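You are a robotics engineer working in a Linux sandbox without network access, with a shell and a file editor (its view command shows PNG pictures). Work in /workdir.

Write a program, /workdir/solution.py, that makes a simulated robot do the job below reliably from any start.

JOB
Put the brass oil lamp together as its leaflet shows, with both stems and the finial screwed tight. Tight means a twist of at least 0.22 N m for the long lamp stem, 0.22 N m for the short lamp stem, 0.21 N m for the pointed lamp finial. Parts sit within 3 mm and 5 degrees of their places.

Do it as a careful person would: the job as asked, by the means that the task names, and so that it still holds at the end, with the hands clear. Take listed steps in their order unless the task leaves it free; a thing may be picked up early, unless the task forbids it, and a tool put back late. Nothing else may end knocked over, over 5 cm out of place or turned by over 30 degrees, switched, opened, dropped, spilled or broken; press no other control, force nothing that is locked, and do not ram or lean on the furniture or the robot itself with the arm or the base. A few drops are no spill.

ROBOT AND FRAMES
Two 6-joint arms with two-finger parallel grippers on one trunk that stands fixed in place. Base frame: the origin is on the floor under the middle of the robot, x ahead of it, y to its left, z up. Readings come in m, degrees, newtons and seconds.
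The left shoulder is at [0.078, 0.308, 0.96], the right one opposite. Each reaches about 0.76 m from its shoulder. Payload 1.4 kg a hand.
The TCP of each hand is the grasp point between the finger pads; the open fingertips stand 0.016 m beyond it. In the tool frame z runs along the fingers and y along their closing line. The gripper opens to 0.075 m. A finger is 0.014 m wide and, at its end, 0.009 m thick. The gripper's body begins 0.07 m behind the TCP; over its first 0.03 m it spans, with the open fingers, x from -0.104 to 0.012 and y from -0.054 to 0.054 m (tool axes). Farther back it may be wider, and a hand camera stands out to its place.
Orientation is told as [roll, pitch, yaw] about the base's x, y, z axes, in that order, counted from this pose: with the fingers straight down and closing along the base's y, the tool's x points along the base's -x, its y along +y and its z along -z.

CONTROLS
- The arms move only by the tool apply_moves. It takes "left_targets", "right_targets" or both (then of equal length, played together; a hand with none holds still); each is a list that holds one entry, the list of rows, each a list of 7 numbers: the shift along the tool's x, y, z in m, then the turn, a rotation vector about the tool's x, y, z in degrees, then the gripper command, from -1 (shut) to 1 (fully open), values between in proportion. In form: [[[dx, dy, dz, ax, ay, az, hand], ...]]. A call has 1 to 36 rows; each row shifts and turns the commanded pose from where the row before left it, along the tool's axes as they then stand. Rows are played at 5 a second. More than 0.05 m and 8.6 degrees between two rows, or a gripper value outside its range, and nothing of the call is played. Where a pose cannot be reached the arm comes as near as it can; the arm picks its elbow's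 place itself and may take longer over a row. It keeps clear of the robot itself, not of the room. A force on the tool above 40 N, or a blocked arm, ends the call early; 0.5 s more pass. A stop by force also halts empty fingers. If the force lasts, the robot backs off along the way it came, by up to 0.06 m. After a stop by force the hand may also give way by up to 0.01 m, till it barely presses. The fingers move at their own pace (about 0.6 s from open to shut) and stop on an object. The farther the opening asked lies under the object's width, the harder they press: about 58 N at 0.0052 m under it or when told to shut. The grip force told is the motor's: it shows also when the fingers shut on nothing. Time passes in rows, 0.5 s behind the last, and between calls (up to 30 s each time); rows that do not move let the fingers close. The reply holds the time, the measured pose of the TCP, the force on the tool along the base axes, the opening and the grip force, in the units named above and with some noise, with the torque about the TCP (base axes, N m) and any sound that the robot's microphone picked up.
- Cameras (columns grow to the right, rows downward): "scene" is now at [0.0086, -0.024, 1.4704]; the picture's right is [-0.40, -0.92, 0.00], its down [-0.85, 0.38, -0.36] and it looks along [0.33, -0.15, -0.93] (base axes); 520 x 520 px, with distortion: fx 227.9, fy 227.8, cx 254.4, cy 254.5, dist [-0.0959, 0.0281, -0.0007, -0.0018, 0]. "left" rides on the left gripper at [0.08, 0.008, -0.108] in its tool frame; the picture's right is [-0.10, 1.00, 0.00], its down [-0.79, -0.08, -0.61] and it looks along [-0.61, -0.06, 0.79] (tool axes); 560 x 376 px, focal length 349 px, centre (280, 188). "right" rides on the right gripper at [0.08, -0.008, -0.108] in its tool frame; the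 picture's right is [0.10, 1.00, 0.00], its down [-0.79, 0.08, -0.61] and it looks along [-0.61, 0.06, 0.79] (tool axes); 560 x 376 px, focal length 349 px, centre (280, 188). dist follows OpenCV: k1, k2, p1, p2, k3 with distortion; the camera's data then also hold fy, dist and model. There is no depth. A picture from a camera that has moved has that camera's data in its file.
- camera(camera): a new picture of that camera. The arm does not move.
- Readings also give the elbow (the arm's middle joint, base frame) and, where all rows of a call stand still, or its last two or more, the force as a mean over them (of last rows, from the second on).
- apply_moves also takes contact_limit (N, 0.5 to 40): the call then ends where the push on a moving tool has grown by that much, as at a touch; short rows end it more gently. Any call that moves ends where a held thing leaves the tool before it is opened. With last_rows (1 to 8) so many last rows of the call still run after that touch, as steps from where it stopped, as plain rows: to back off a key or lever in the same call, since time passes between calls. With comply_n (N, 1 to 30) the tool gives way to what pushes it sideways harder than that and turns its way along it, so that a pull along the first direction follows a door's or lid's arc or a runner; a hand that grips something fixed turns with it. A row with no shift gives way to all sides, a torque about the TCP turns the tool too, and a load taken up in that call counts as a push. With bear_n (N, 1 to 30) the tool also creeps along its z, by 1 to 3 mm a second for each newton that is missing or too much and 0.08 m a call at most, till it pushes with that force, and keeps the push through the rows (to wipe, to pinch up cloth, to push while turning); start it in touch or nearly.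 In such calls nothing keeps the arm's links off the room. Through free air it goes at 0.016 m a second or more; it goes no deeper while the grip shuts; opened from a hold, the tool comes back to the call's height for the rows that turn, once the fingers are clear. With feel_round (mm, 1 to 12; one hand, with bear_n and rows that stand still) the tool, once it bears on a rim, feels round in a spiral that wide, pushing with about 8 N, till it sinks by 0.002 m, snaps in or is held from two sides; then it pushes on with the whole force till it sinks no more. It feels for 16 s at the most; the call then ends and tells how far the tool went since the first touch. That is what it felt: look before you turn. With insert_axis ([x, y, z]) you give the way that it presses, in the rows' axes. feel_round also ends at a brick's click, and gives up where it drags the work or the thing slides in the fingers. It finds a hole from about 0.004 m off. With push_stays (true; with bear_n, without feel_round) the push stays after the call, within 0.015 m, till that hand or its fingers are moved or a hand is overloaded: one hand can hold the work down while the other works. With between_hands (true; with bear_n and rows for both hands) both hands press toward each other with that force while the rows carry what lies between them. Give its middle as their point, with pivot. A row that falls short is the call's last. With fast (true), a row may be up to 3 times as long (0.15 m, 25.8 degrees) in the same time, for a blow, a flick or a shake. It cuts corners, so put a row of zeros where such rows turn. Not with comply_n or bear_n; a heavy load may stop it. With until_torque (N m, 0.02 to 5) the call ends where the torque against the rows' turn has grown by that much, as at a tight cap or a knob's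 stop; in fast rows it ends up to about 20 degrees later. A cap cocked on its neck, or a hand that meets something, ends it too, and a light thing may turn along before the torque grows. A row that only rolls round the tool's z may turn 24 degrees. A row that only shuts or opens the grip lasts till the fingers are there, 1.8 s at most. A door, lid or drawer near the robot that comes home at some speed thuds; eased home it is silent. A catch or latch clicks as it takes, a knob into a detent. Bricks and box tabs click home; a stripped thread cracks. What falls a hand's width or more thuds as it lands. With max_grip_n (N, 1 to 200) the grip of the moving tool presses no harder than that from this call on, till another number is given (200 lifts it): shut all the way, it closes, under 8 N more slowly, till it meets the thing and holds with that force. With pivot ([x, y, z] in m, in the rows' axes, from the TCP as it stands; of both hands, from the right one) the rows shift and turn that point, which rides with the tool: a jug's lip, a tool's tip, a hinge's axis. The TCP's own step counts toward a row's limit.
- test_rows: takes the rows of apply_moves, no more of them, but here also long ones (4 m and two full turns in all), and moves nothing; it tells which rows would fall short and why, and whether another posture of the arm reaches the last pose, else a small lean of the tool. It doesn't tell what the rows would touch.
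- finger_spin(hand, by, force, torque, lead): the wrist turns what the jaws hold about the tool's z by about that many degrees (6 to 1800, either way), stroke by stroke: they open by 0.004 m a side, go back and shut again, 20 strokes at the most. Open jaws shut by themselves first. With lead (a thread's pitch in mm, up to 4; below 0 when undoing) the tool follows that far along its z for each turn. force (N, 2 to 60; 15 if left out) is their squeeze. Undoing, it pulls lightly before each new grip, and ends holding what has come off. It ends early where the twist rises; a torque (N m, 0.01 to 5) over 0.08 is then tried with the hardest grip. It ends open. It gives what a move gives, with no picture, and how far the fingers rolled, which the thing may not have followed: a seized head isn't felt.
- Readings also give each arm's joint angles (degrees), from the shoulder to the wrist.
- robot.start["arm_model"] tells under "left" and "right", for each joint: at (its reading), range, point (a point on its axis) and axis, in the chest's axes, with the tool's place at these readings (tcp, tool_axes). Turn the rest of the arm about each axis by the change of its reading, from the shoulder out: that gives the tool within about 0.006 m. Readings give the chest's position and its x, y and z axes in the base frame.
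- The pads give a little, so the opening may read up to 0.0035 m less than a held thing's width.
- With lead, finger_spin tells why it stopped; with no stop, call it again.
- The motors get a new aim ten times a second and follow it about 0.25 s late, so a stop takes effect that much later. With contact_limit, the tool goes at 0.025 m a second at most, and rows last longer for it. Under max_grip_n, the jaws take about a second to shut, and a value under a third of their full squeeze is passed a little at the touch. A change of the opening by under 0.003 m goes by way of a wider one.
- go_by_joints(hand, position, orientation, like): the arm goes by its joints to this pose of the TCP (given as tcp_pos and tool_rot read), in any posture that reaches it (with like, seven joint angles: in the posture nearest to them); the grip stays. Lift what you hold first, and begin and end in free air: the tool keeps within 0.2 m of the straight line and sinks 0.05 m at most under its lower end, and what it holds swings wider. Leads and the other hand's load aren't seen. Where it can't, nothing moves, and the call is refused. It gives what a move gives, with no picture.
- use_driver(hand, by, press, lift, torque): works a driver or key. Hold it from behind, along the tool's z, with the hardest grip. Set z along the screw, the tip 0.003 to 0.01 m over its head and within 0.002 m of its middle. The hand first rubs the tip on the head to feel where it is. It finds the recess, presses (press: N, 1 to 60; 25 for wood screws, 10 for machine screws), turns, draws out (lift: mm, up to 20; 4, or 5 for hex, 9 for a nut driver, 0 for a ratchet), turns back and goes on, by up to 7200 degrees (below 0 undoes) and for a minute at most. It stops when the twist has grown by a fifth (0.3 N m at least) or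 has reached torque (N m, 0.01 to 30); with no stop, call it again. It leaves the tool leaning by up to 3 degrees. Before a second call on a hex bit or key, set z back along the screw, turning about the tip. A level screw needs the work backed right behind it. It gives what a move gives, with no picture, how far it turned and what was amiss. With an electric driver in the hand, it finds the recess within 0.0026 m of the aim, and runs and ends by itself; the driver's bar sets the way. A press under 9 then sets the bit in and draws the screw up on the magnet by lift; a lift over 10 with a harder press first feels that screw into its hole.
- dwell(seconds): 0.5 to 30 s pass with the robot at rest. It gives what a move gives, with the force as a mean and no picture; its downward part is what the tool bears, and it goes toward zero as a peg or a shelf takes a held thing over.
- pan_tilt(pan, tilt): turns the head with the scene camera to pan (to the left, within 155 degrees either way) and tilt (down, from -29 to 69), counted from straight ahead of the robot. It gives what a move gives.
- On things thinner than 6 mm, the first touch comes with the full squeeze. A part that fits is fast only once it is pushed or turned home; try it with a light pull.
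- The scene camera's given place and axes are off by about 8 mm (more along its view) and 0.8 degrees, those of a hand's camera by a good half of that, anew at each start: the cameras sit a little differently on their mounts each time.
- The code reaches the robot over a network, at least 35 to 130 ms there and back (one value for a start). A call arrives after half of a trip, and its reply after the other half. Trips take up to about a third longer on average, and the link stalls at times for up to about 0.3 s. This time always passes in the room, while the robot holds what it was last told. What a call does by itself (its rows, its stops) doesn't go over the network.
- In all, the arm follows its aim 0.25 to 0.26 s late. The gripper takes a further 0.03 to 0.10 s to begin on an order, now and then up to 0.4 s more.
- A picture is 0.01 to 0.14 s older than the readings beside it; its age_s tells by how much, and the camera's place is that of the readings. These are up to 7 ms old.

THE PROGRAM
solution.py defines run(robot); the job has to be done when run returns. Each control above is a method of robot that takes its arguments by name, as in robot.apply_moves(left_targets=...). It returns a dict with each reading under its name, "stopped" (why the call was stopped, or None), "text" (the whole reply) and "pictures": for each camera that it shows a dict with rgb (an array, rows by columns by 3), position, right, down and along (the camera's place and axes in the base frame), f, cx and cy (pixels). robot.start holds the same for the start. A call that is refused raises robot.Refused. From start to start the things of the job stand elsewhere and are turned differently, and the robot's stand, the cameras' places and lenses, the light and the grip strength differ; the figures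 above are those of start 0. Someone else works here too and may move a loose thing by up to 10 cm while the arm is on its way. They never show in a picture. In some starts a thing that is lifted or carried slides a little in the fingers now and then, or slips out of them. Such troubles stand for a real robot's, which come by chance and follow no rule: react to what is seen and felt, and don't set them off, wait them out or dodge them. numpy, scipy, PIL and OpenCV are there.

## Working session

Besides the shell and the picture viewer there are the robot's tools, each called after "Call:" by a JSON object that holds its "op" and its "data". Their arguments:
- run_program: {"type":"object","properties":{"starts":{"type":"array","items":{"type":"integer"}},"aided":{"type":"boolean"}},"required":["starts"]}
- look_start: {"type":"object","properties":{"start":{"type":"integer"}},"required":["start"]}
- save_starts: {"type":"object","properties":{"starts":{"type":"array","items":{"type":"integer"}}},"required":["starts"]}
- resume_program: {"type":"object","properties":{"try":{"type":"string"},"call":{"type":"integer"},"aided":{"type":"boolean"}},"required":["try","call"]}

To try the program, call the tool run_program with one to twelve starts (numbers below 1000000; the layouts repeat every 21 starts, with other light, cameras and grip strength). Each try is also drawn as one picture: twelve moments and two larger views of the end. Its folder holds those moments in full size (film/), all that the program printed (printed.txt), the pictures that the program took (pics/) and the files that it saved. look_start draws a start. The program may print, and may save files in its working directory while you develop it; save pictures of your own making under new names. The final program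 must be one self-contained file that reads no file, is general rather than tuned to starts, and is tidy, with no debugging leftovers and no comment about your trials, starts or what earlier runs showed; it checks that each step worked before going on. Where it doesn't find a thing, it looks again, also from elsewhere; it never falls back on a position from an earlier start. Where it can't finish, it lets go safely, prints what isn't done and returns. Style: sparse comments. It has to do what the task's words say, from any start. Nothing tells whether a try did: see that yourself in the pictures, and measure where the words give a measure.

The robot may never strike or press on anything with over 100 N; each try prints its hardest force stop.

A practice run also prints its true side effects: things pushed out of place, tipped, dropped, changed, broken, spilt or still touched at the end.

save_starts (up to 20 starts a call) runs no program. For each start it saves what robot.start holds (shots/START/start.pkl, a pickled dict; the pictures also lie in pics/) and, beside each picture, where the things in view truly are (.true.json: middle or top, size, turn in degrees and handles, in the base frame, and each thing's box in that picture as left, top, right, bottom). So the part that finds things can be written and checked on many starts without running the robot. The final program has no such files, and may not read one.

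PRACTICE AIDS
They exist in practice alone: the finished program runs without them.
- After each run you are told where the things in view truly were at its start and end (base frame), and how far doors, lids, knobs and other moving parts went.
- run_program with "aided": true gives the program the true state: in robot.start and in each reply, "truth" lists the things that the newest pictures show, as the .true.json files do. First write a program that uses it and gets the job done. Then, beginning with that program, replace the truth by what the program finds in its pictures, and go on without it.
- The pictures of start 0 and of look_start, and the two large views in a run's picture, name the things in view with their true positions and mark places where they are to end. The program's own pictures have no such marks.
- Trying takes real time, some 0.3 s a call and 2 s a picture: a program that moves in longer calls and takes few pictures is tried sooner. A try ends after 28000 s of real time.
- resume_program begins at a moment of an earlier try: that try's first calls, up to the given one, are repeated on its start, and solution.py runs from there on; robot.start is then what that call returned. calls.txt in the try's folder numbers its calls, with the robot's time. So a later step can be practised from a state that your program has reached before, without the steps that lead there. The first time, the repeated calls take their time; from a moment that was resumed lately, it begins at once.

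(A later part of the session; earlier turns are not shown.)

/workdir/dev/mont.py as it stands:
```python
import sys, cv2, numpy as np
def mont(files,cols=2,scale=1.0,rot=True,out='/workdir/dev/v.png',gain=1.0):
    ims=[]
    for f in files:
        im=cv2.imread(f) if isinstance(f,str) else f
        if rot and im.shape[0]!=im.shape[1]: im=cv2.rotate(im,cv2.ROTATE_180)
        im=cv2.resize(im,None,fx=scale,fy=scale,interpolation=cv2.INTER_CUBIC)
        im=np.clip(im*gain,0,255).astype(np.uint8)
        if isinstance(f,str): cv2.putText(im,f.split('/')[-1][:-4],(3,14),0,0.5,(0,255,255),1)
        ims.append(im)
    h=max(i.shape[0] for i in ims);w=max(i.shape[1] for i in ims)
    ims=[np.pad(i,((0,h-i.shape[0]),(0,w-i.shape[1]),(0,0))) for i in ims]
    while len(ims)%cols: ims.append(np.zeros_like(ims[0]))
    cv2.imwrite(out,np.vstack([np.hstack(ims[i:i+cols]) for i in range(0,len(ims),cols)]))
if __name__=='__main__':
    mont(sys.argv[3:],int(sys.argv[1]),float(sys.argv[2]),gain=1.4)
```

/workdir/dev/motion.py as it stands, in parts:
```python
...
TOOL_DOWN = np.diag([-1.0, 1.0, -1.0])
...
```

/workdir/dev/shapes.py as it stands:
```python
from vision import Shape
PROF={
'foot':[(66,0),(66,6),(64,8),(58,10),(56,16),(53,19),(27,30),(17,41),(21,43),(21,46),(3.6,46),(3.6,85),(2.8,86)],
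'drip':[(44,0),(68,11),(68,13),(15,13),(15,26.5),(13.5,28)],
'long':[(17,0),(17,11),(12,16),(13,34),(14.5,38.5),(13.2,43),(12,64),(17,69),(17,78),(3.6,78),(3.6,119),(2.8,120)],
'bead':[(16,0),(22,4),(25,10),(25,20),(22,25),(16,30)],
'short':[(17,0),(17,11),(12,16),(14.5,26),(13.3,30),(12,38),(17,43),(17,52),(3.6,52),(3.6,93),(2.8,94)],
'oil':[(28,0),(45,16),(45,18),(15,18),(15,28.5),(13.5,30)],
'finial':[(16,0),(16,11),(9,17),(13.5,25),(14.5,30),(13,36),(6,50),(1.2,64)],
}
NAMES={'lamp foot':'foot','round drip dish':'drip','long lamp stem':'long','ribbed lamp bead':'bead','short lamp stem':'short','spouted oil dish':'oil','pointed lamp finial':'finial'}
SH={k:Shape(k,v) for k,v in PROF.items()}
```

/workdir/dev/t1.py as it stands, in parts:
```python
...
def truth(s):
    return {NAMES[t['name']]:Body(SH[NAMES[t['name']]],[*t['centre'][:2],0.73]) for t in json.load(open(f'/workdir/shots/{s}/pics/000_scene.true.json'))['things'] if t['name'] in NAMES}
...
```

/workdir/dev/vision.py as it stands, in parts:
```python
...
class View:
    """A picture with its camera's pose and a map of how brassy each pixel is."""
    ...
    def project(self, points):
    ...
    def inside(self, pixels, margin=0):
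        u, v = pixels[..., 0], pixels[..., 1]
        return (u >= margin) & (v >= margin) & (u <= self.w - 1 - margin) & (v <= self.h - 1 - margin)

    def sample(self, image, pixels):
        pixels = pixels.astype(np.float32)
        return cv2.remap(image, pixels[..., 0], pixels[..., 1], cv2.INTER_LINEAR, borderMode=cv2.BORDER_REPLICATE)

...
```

View /workdir/dev/v.png

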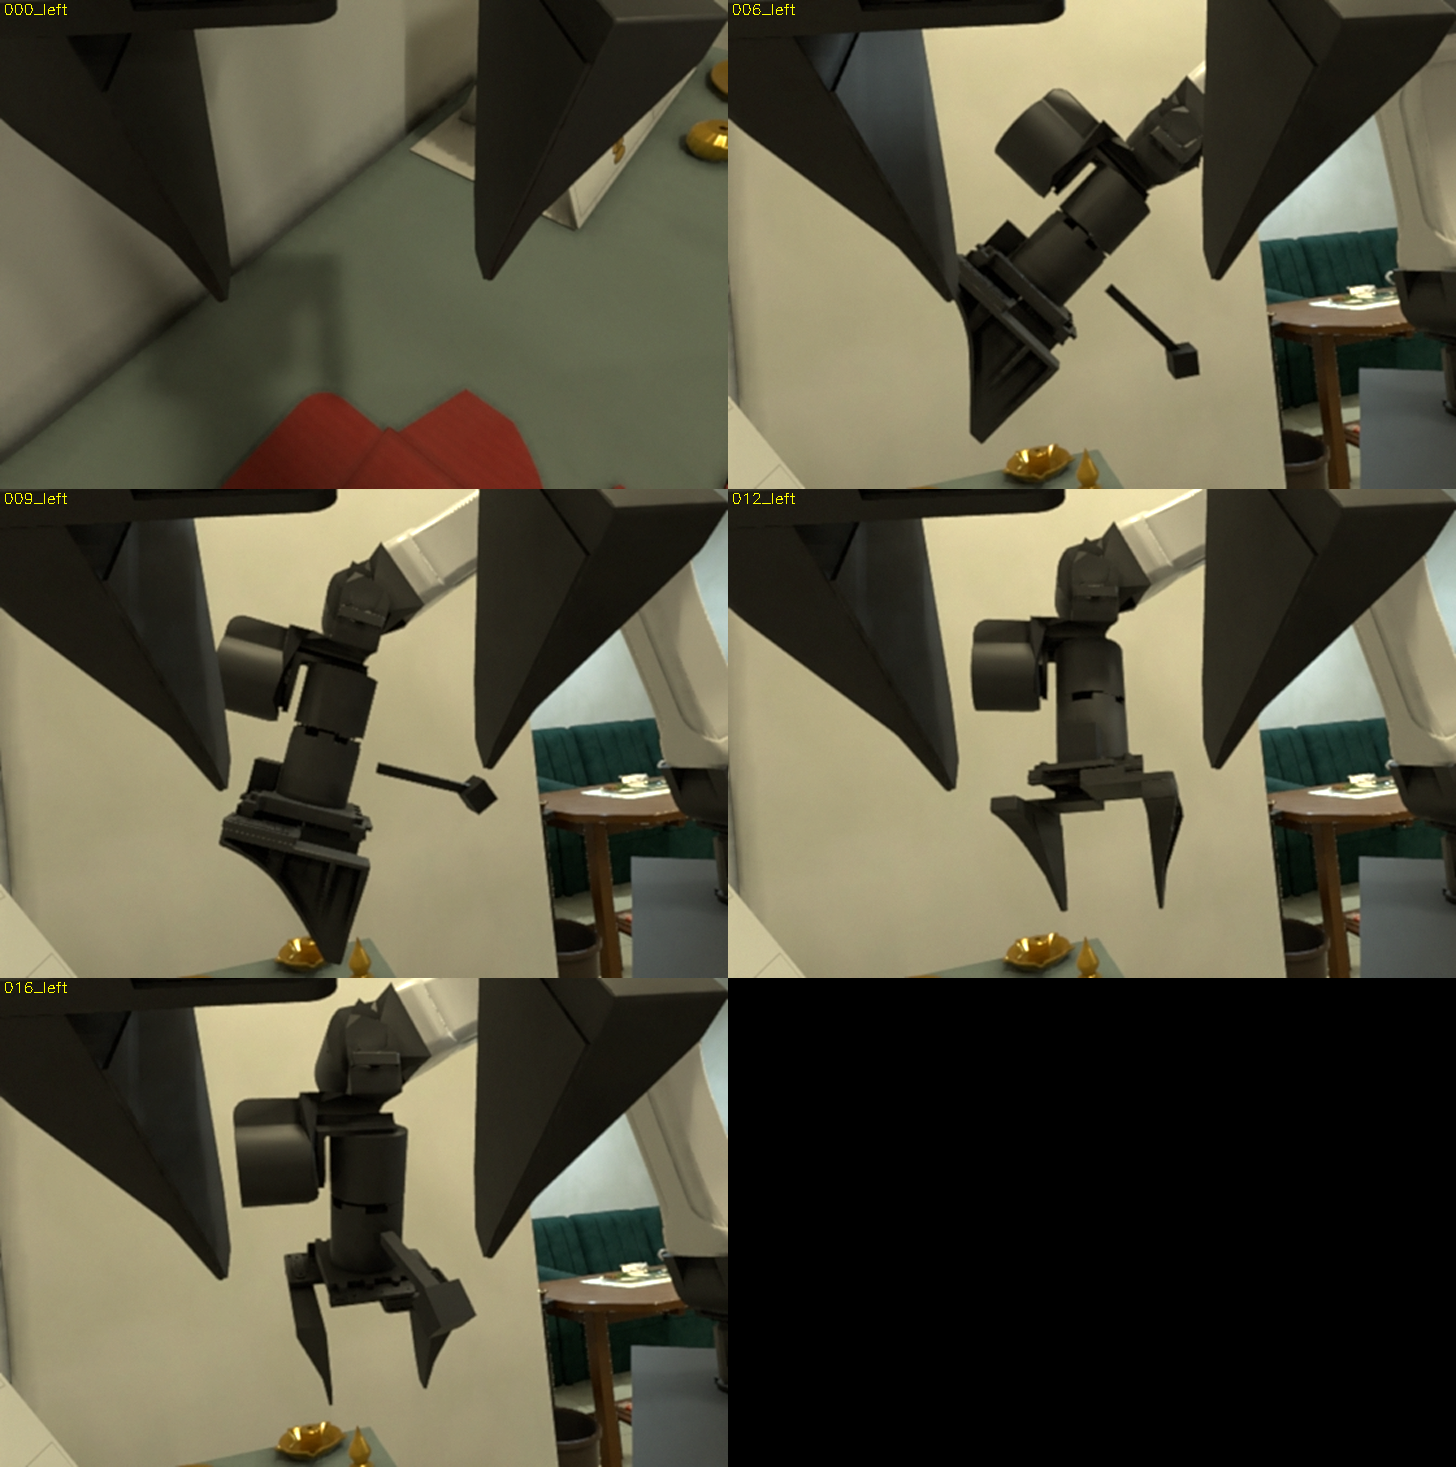

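View /workdir/start0/pics/000_scene.png

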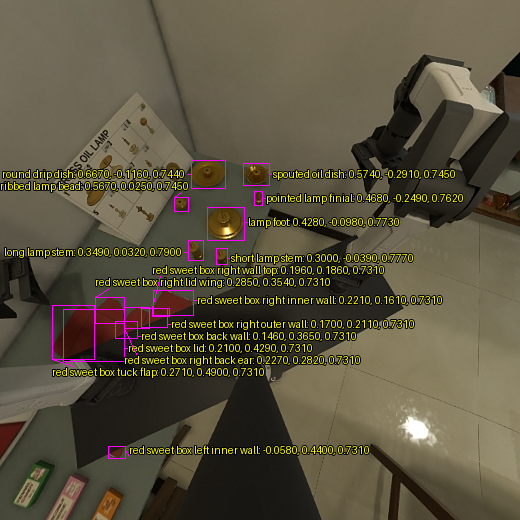

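```bash
cd /workdir/dev; cat > t9.py <<'E'
import pickle
from motion import *
from mont import mont
log=pickle.load(open('../runs/007_start0/log.pkl','rb'))
S=[(80,-8,-108,17),(55,-6,-122,7),(30,-4,-135,7),(-44,0,-110,30),(-44,0,-140,30),(-44,0,-166,30),(-44,0,-200,32),(-44,0,-240,32)]
ims=[]
for r,p in log:
    v=View(p);R=Rotation.from_euler('xyz',r['right_tool_rot'],degrees=True).as_matrix()@TOOL_DOWN;t=np.array(r['right_tcp_pos'])
    im=cv2.resize((255*(v.rgb[:,:,::-1]/255)**0.6).astype(np.uint8),None,fx=1.5,fy=1.5)
    def pp(x): return tuple(int(a) for a in (v.project(t+R@np.array(x,float)/1000)[0]+.5)*1.5)
    for x,y,z,rad in S:
        d=np.linalg.norm(t+R@np.array([x,y,z])/1000-v.eye)
        cv2.circle(im,pp((x,y,z)),int(rad/1000/d*349*1.5),(0,255,0),1)
    for s in (-1,1):
        F=np.array([(9.6,27.1,-69.5),(7.7,6.6,-15.3),(6.7,2.3,13.2),(5.3,0,13.5),(-7.3,0,13.0),(-44,0,-40.7)])
        F=(F+[0,37.5,0])*[1,s,1]
        for a,b in zip(F,F[1:]): cv2.line(im,pp(a),pp(b),(0,0,255),1)
    for z in (-70,-100):
        B=[(-104,-54,z),(12,-54,z),(12,54,z),(-104,54,z)]
        for a,b in zip(B,B[1:]+B[:1]): cv2.line(im,pp(a),pp(b),(255,255,0),1)
    ims.append(im)
mont(ims,2,1.0)
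E
python3 t9.py
```

```text
(no output)
```

View /workdir/dev/v.png

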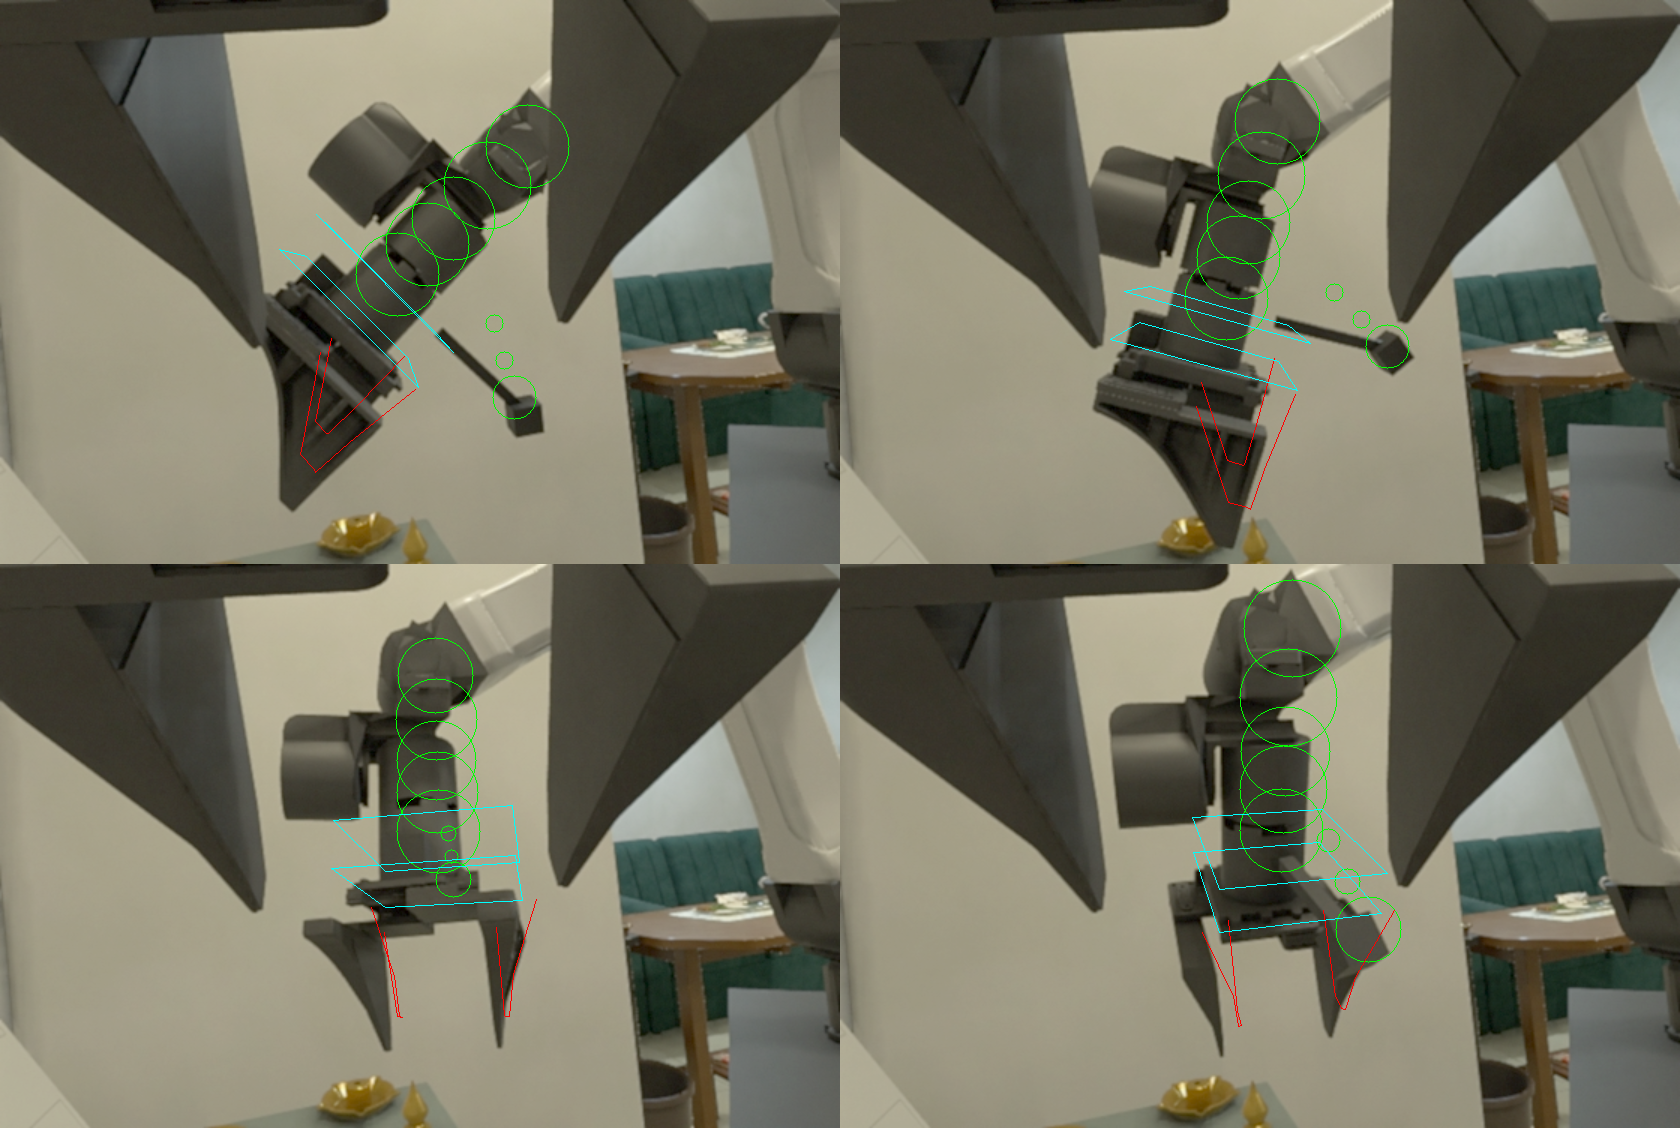

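```bash
cd /workdir/dev; cat t3.py | head -70; cat t2.py; python3 - <<'E'
import pickle
from t1 import *
data,pos,PROF=pickle.load(open('calib2.pkl','rb'))
print(data[0].keys())
best={'oil':[],'drip':[],'foot':[]}
for d in data:
    if d['h'] is None: continue
    v=View(d['r']['pictures'][d['h']]);v.eye,v.R=d['eye'],d['R']
    for k in best:
        c=np.array([*pos[d['s']][k][:2],0.745]);px=v.project(c)[0];dist=np.linalg.norm(c-v.eye)
        rad=(0.075)/dist*349
        if v.inside(px,rad*0.8) and px[1]<240: best[k].append((dist,px,rad,v))
ims=[]
for k,L in best.items():
    L.sort(key=lambda a:a[0])
    for dist,px,rad,v in L[:8:2]:
        M=np.array([[-200/rad,0,200+px[0]*200/rad],[0,-200/rad,200+px[1]*200/rad]])
        ims.append(cv2.warpAffine(np.clip(v.rgb[:,:,::-1]*1.4,0,255).astype(np.uint8),M,(400,400),flags=cv2.INTER_CUBIC))
mont(ims,4,1.0)
E
```

```text
import pickle,sys
from t1 import *
import shapes
from scipy.sparse import lil_matrix
np.set_printoptions(precision=2,suppress=True,linewidth=170)
data=[d for d in pickle.load(open('calib.pkl','rb')) if d['ok']]
PROF={
'foot':[(66,0),(66,6),(64,8),(58,10),(56,16),(53,19),(40,25),(27,30),(21,36),(17,41),(21,43),(21,46),(3.6,46),(3.6,85),(2.8,86)],
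'drip':[(44,0),(56,5.5),(68,11),(68,13),(15,13),(15,26.5),(13.5,28)],
'long':[(17,0),(17,11),(12,16),(13,34),(14.5,38.5),(13.2,43),(12,64),(17,69),(17,78),(3.6,78),(3.6,119),(2.8,120)],
'bead':[(16,0),(22,4),(25,10),(25,20),(22,25),(16,30)],
'short':[(17,0),(17,11),(12,16),(13,22),(14.5,26),(13.3,30),(12,38),(17,43),(17,52),(3.6,52),(3.6,93),(2.8,94)],
'oil':[(28,0),(37,8),(45,16),(45,18),(15,18),(15,28.5),(13.5,30)],
'finial':[(16,0),(16,11),(9,17),(13.5,25),(14.5,30),(13,36),(6,50),(1.2,64)],
}
PROF={k:np.array(v,float) for k,v in PROF.items()};P0={k:v.copy() for k,v in PROF.items()}
pos={s:{k:b.base.copy() for k,b in truth(s).items()} for s in (0,3,10,20)};pos0={s:{k:v.copy() for k,v in p.items()} for s,p in pos.items()}
off={};n=0
for k in PROF: off[k]=n;n+=PROF[k].size
for s in pos:
    for k in PROF: off[s,k]=n;n+=2
off['bias']=n;n+=1;bias=0
for it in range(6):
    SHp={k:Shape(k,v) for k,v in PROF.items()}
    HH=np.zeros((n,n));gg=np.zeros(n);back=[];errs={k:[] for k in PROF}
    for d in data:
        v=View(d['pic']);v.eye,v.R=d['eye'],d['R']
        B=[Body(SHp[k],pos[d['s']][k]) for k in PROF];cover=v.mask(B)
        Js=[];Jc=[];rs=[]
        for b in B:
            k=b.shape.name
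            P,M,wh,_=v.planes(b,cover,3)
            if not len(P): continue
            r=np.sum(M*(P-v.eye),1)+bias;J=np.zeros((len(P),n));errs[k]+=list(r)
            rad=unit((P-b.base)*[1,1,0]);mr=np.sum(M*rad,1)/1000;mh=M[:,2]/1000
            i0=np.floor(wh).astype(int);fr=wh-i0;N=len(PROF[k])
            for ii,w in ((i0-1,1-fr),(i0,fr)):
                ii=np.clip(ii,0,N-1)
                np.add.at(J,(np.arange(len(P)),off[k]+2*ii),w*mr);np.add.at(J,(np.arange(len(P)),off[k]+2*ii+1),w*mh)
            J[:,off[d['s'],k]:off[d['s'],k]+2]=M[:,:2]/1000;J[:,-1]=1
            Js.append(J);Jc.append(-np.c_[M,np.cross(P-v.eye,M)]);rs.append(r)
        J,Jc,r=np.vstack(Js),np.vstack(Jc),np.concatenate(rs)
        w=1/(1+(r/0.5)**2)*0.3
        A=Jc.T@(Jc*w[:,None]);Bm=Jc.T@(J*w[:,None]);gc=Jc.T@(w*r)
        HH+=J.T@(J*w[:,None])-Bm.T@np.linalg.solve(A,Bm);gg+=J.T@(w*r)-Bm.T@np.linalg.solve(A,gc);back.append((A,Bm,gc))
    for k in PROF:
        W=np.ones(PROF[k].shape)/1.0**2;W[0,1]=W[-1,1]=1e4
        i=np.arange(PROF[k].size)+off[k];HH[i,i]+=W.ravel();gg[i]+=(W*(PROF[k]-P0[k])).ravel()
        for j in range(len(P0[k])-1):
            for c in (0,1):
                if P0[k][j,c]==P0[k][j+1,c]:
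                    a,b=off[k]+2*j+c,off[k]+2*j+2+c;e=PROF[k][j,c]-PROF[k][j+1,c]
                    HH[a,a]+=1e4;HH[b,b]+=1e4;HH[a,b]-=1e4;HH[b,a]-=1e4;gg[a]+=1e4*e;gg[b]-=1e4*e
        for s in pos:
            i=np.arange(2)+off[s,k];HH[i,i]+=1/0.3**2;gg[i]+=(pos[s][k]-pos0[s][k])[:2]*1000/0.3**2
    x=-np.linalg.solve(HH,gg);bias+=x[-1]
    for k in PROF:
        PROF[k]+=x[off[k]:off[k]+PROF[k].size].reshape(-1,2)
        for s in pos: pos[s][k][:2]+=x[off[s,k]:off[s,k]+2]/1000
    for d,(A,Bm,gc) in zip(data,back):
        c=-np.linalg.solve(A,gc+Bm@x);d['eye']=d['eye']+c[:3];d['R']=turn(c[3:])@d['R'];d['H']=A
    print(it,'bias',round(bias,3),{k:round(float(np.median(np.abs(e))),3) for k,e in errs.items()})
for k in PROF: print(f"'{k}':",[tuple(map(float,x)) for x in PROF[k].round(1)],',')
print(np.array([[(pos[s][k]-pos0[s][k])[:2]*1000 for k in PROF] for s in pos]).reshape(4,-1))
pickle.dump((data,pos,PROF),open('calib2.pkl','wb'))
import pickle,sys
from t1 import *
from motion import *
def coarse(v,bodies,m=45):
    model=v.mask(bodies).astype(np.float32)
    T=model-cv2.GaussianBlur(model,(0,0),8)*0.8
    sc=cv2.matchTemplate(np.pad(v.brass,m),T,cv2.TM_CCORR)
    y,x=np.unravel_index(sc.argmax(),sc.shape)
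    ys,xs=np.nonzero(model)
    if len(xs)<50: return
    c=np.array([xs.mean(),ys.mean()]);a,b=v.rays([c,c+[x-m,y-m]])
    v.R=turn(np.cross(b,a))@v.R
if __name__=='__main__':
    data=[]
    for s in (0,3,10,20):
        log=pickle.load(open(f'../runs/006_start{s}/log.pkl','rb'));B=list(truth(s).values())
        for r in log[1:49]:
            h,p=list(r['pictures'].items())[0]
            v=View(p);e0,R0=v.eye.copy(),v.R.copy();coarse(v,B)
            n,e,H=fit_cam(v,B,(15,15,10,10,6,6,4,4,3,3),sp=0.015)
            if H is None: continue
            sd=np.sqrt(np.diag(np.linalg.inv(H)))
            ok=n>120 and e<0.8 and sd[:3].max()<0.002
            data.append(dict(s=s,h=h,r={k:x for k,x in r.items() if k!='pictures'},pic=p,eye=v.eye,R=v.R,n=n,e=e,H=H,ok=ok,e0=e0,R0=R0))
        print(s,sum(d['ok'] for d in data if d['s']==s),np.median([d['e'] for d in data if d['s']==s]))
    for s,p in [(0,p) for p in pics]:
        v=View(p);e0,R0=v.eye.copy(),v.R.copy();n,e,H=fit_cam(v,list(truth(0).values()))
        data.append(dict(s=0,h=None,pic=p,eye=v.eye,R=v.R,n=n,e=e,H=H,ok=True))
    pickle.dump(data,open('calib.pkl','wb'))
dict_keys(['s', 'h', 'r', 'pic', 'eye', 'R', 'n', 'e', 'H', 'ok', 'e0', 'R0'])Traceback (most recent call last):
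  File "<stdin>", line 8, in <module>
KeyError: 'pictures'
```

View /workdir/dev/v.png

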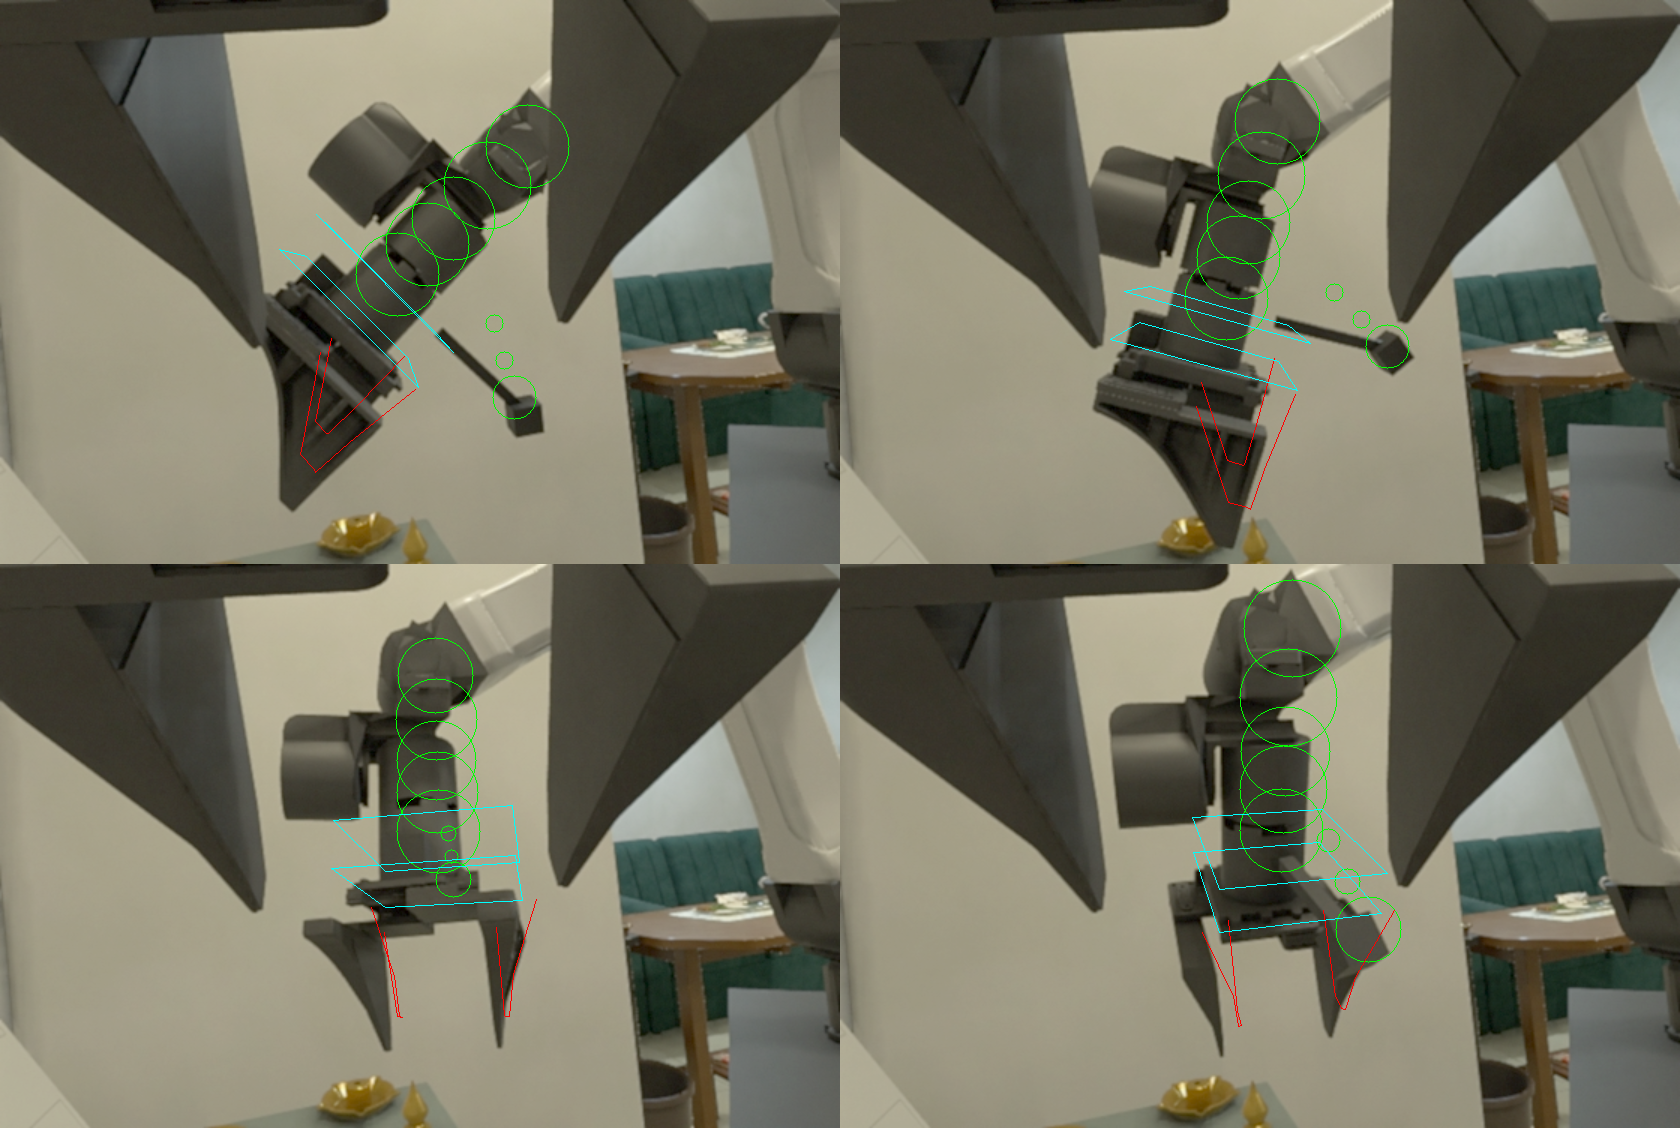

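```bash
cd /workdir/dev; cat > t10.py <<'E'
import pickle
from t1 import *
data,pos,PROF=pickle.load(open('calib2.pkl','rb'))
best={'oil':[],'drip':[],'foot':[]}
for d in data:
    v=View(d['pic']);v.eye,v.R=d['eye'],d['R']
    for k in best:
        c=np.array([*pos[d['s']][k][:2],0.745+0.015*(k=='foot')]);px=v.project(c)[0];dist=np.linalg.norm(c-v.eye)
        rad=(0.075)/dist*349
        if v.inside(px,rad*0.6) and px[1]<240: best[k].append((dist,px,rad,v))
ims=[]
for k,L in best.items():
    L.sort(key=lambda a:a[0])
    for dist,px,rad,v in L[:4]:
        M=np.array([[-200/rad,0,200+px[0]*200/rad],[0,-200/rad,200+px[1]*200/rad]])
        ims.append(cv2.warpAffine(np.clip(v.rgb[:,:,::-1]*1.4,0,255).astype(np.uint8),M,(400,400),flags=cv2.INTER_CUBIC))
mont(ims,4,1.0)
E
python3 t10.py
```

```text
(no output)
```

View /workdir/dev/v.png

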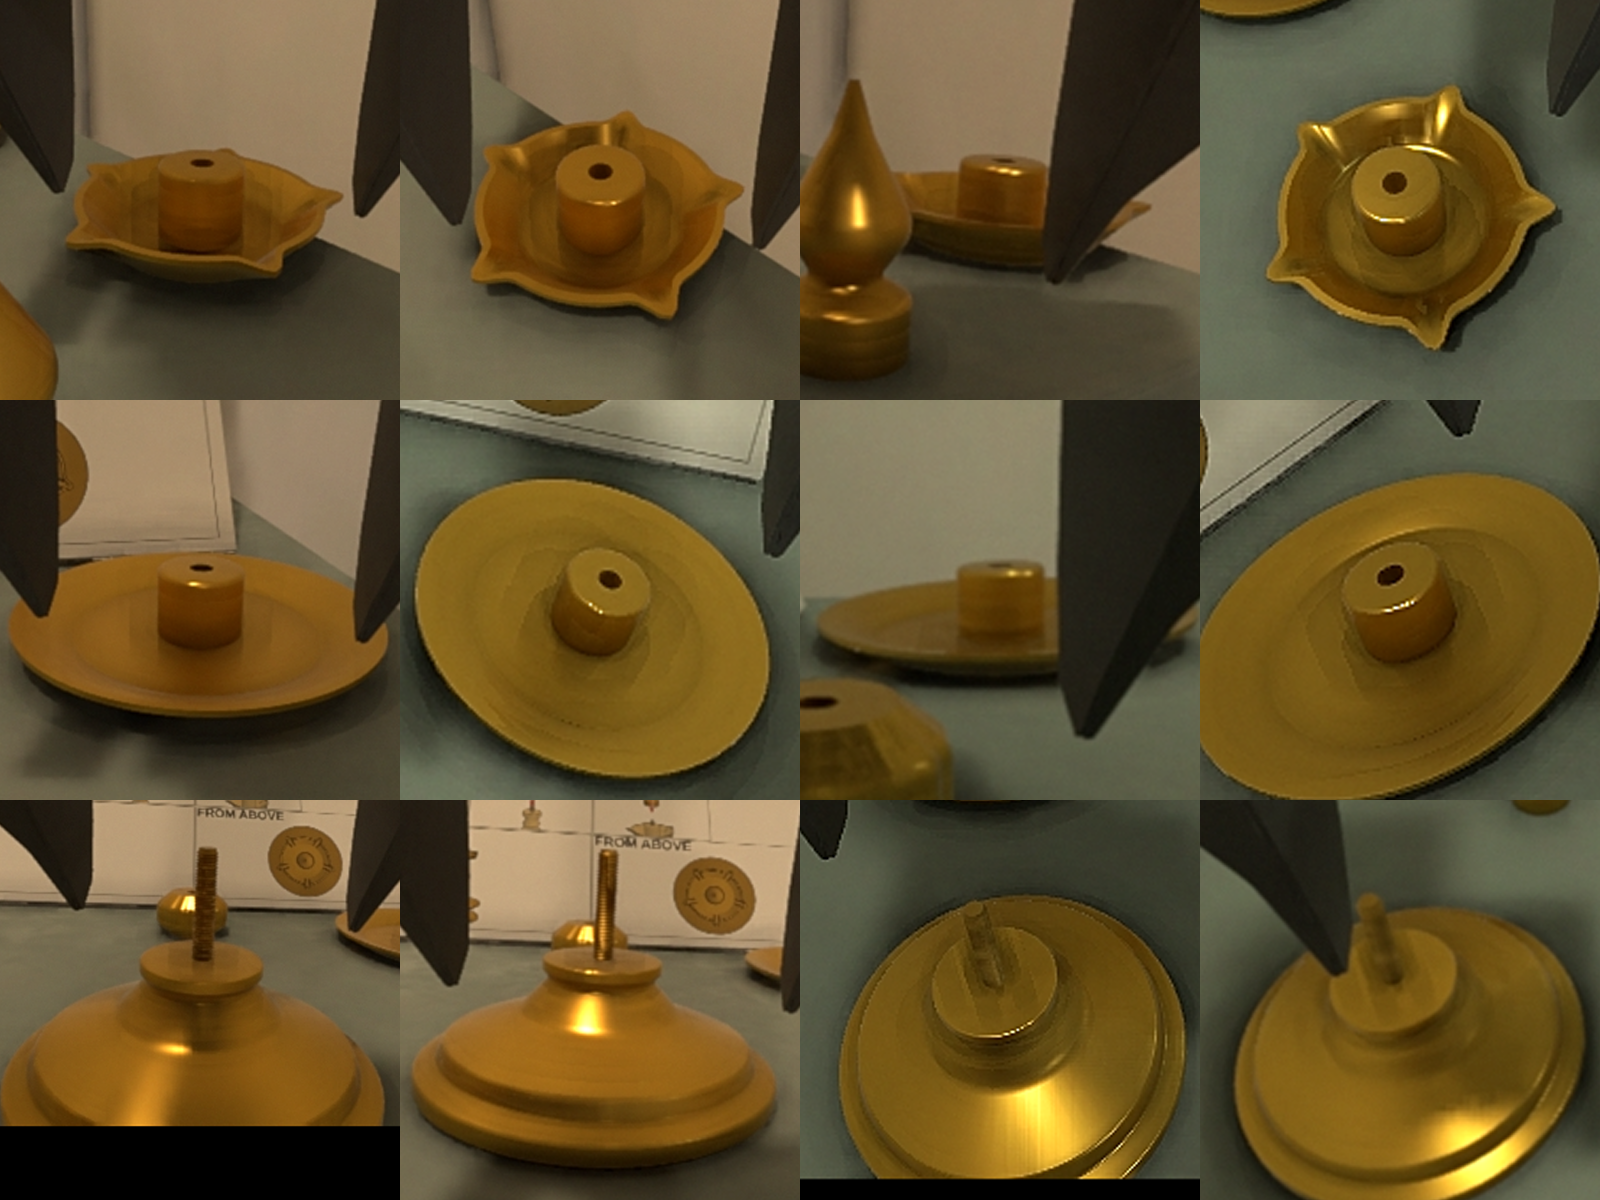

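```bash
cd /workdir/dev; cat > t11.py <<'E'
import pickle
from t1 import *
ims=[]
for s in range(0,21):
    st=pickle.load(open(f'../shots/{s}/start.pkl','rb'));v=View(st['pictures']['scene']);B=truth(s)
    if s==0: print(st['arm_model']['right']['range'],st['arm_model']['left']['range'],st.keys())
    g=np.stack(np.meshgrid(np.arange(1.0,-0.2,-0.005),np.arange(0.7,-0.7,-0.005),indexing='ij'),-1)
    P=np.c_[g.reshape(-1,2),np.full(g.size//2,0.73)];px=v.project(P).reshape(*g.shape)
    top=v.sample(cv2.GaussianBlur(v.rgb,(0,0),1.0),px);L=np.log(top+4)
    ch=np.dstack([L[...,1]-L[...,0],L[...,1]-L[...,2]])
    ring=np.zeros(g.shape[:2],bool)
    for b in B.values():
        d=np.linalg.norm(g-b.base[:2],axis=2);ring|=(d>b.shape.radius+0.02)&(d<b.shape.radius+0.04)
    m=np.median(ch[ring],0);d=ch-m
    im=np.clip(128+np.dstack([d[...,1]*600,d[...,0]*900,(L.mean(2)-np.median(L.mean(2)[ring]))*120]),0,255).astype(np.uint8)
    if s%2==0 or s==15: ims+=[np.clip(top[:,:,::-1]*1.4,0,255).astype(np.uint8),im]
mont(ims,6,1.0,rot=False)
E
python3 t11.py
```

```text
[[-148.0, 173.0], [-88.0, 118.0], [0.0, 0.0], [2.0, 175.0], [-88.0, 88.0], [2.0, 178.0], [-118.0, 118.0]] [[-148.0, 173.0], [-88.0, 118.0], [0.0, 0.0], [2.0, 175.0], [-88.0, 88.0], [2.0, 178.0], [-118.0, 118.0]] dict_keys(['stopped', 'text', 'time_s', 'left_tcp_pos', 'left_tool_rot', 'left_force', 'left_moment', 'left_opening', 'left_grasp_force', 'left_joint angles', 'left_elbow', 'right_tcp_pos', 'right_tool_rot', 'right_force', 'right_moment', 'right_opening', 'right_grasp_force', 'right_joint angles', 'right_elbow', 'chest position', 'chest axes', 'head pan, tilt', 'pictures', 'arm_model'])
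```

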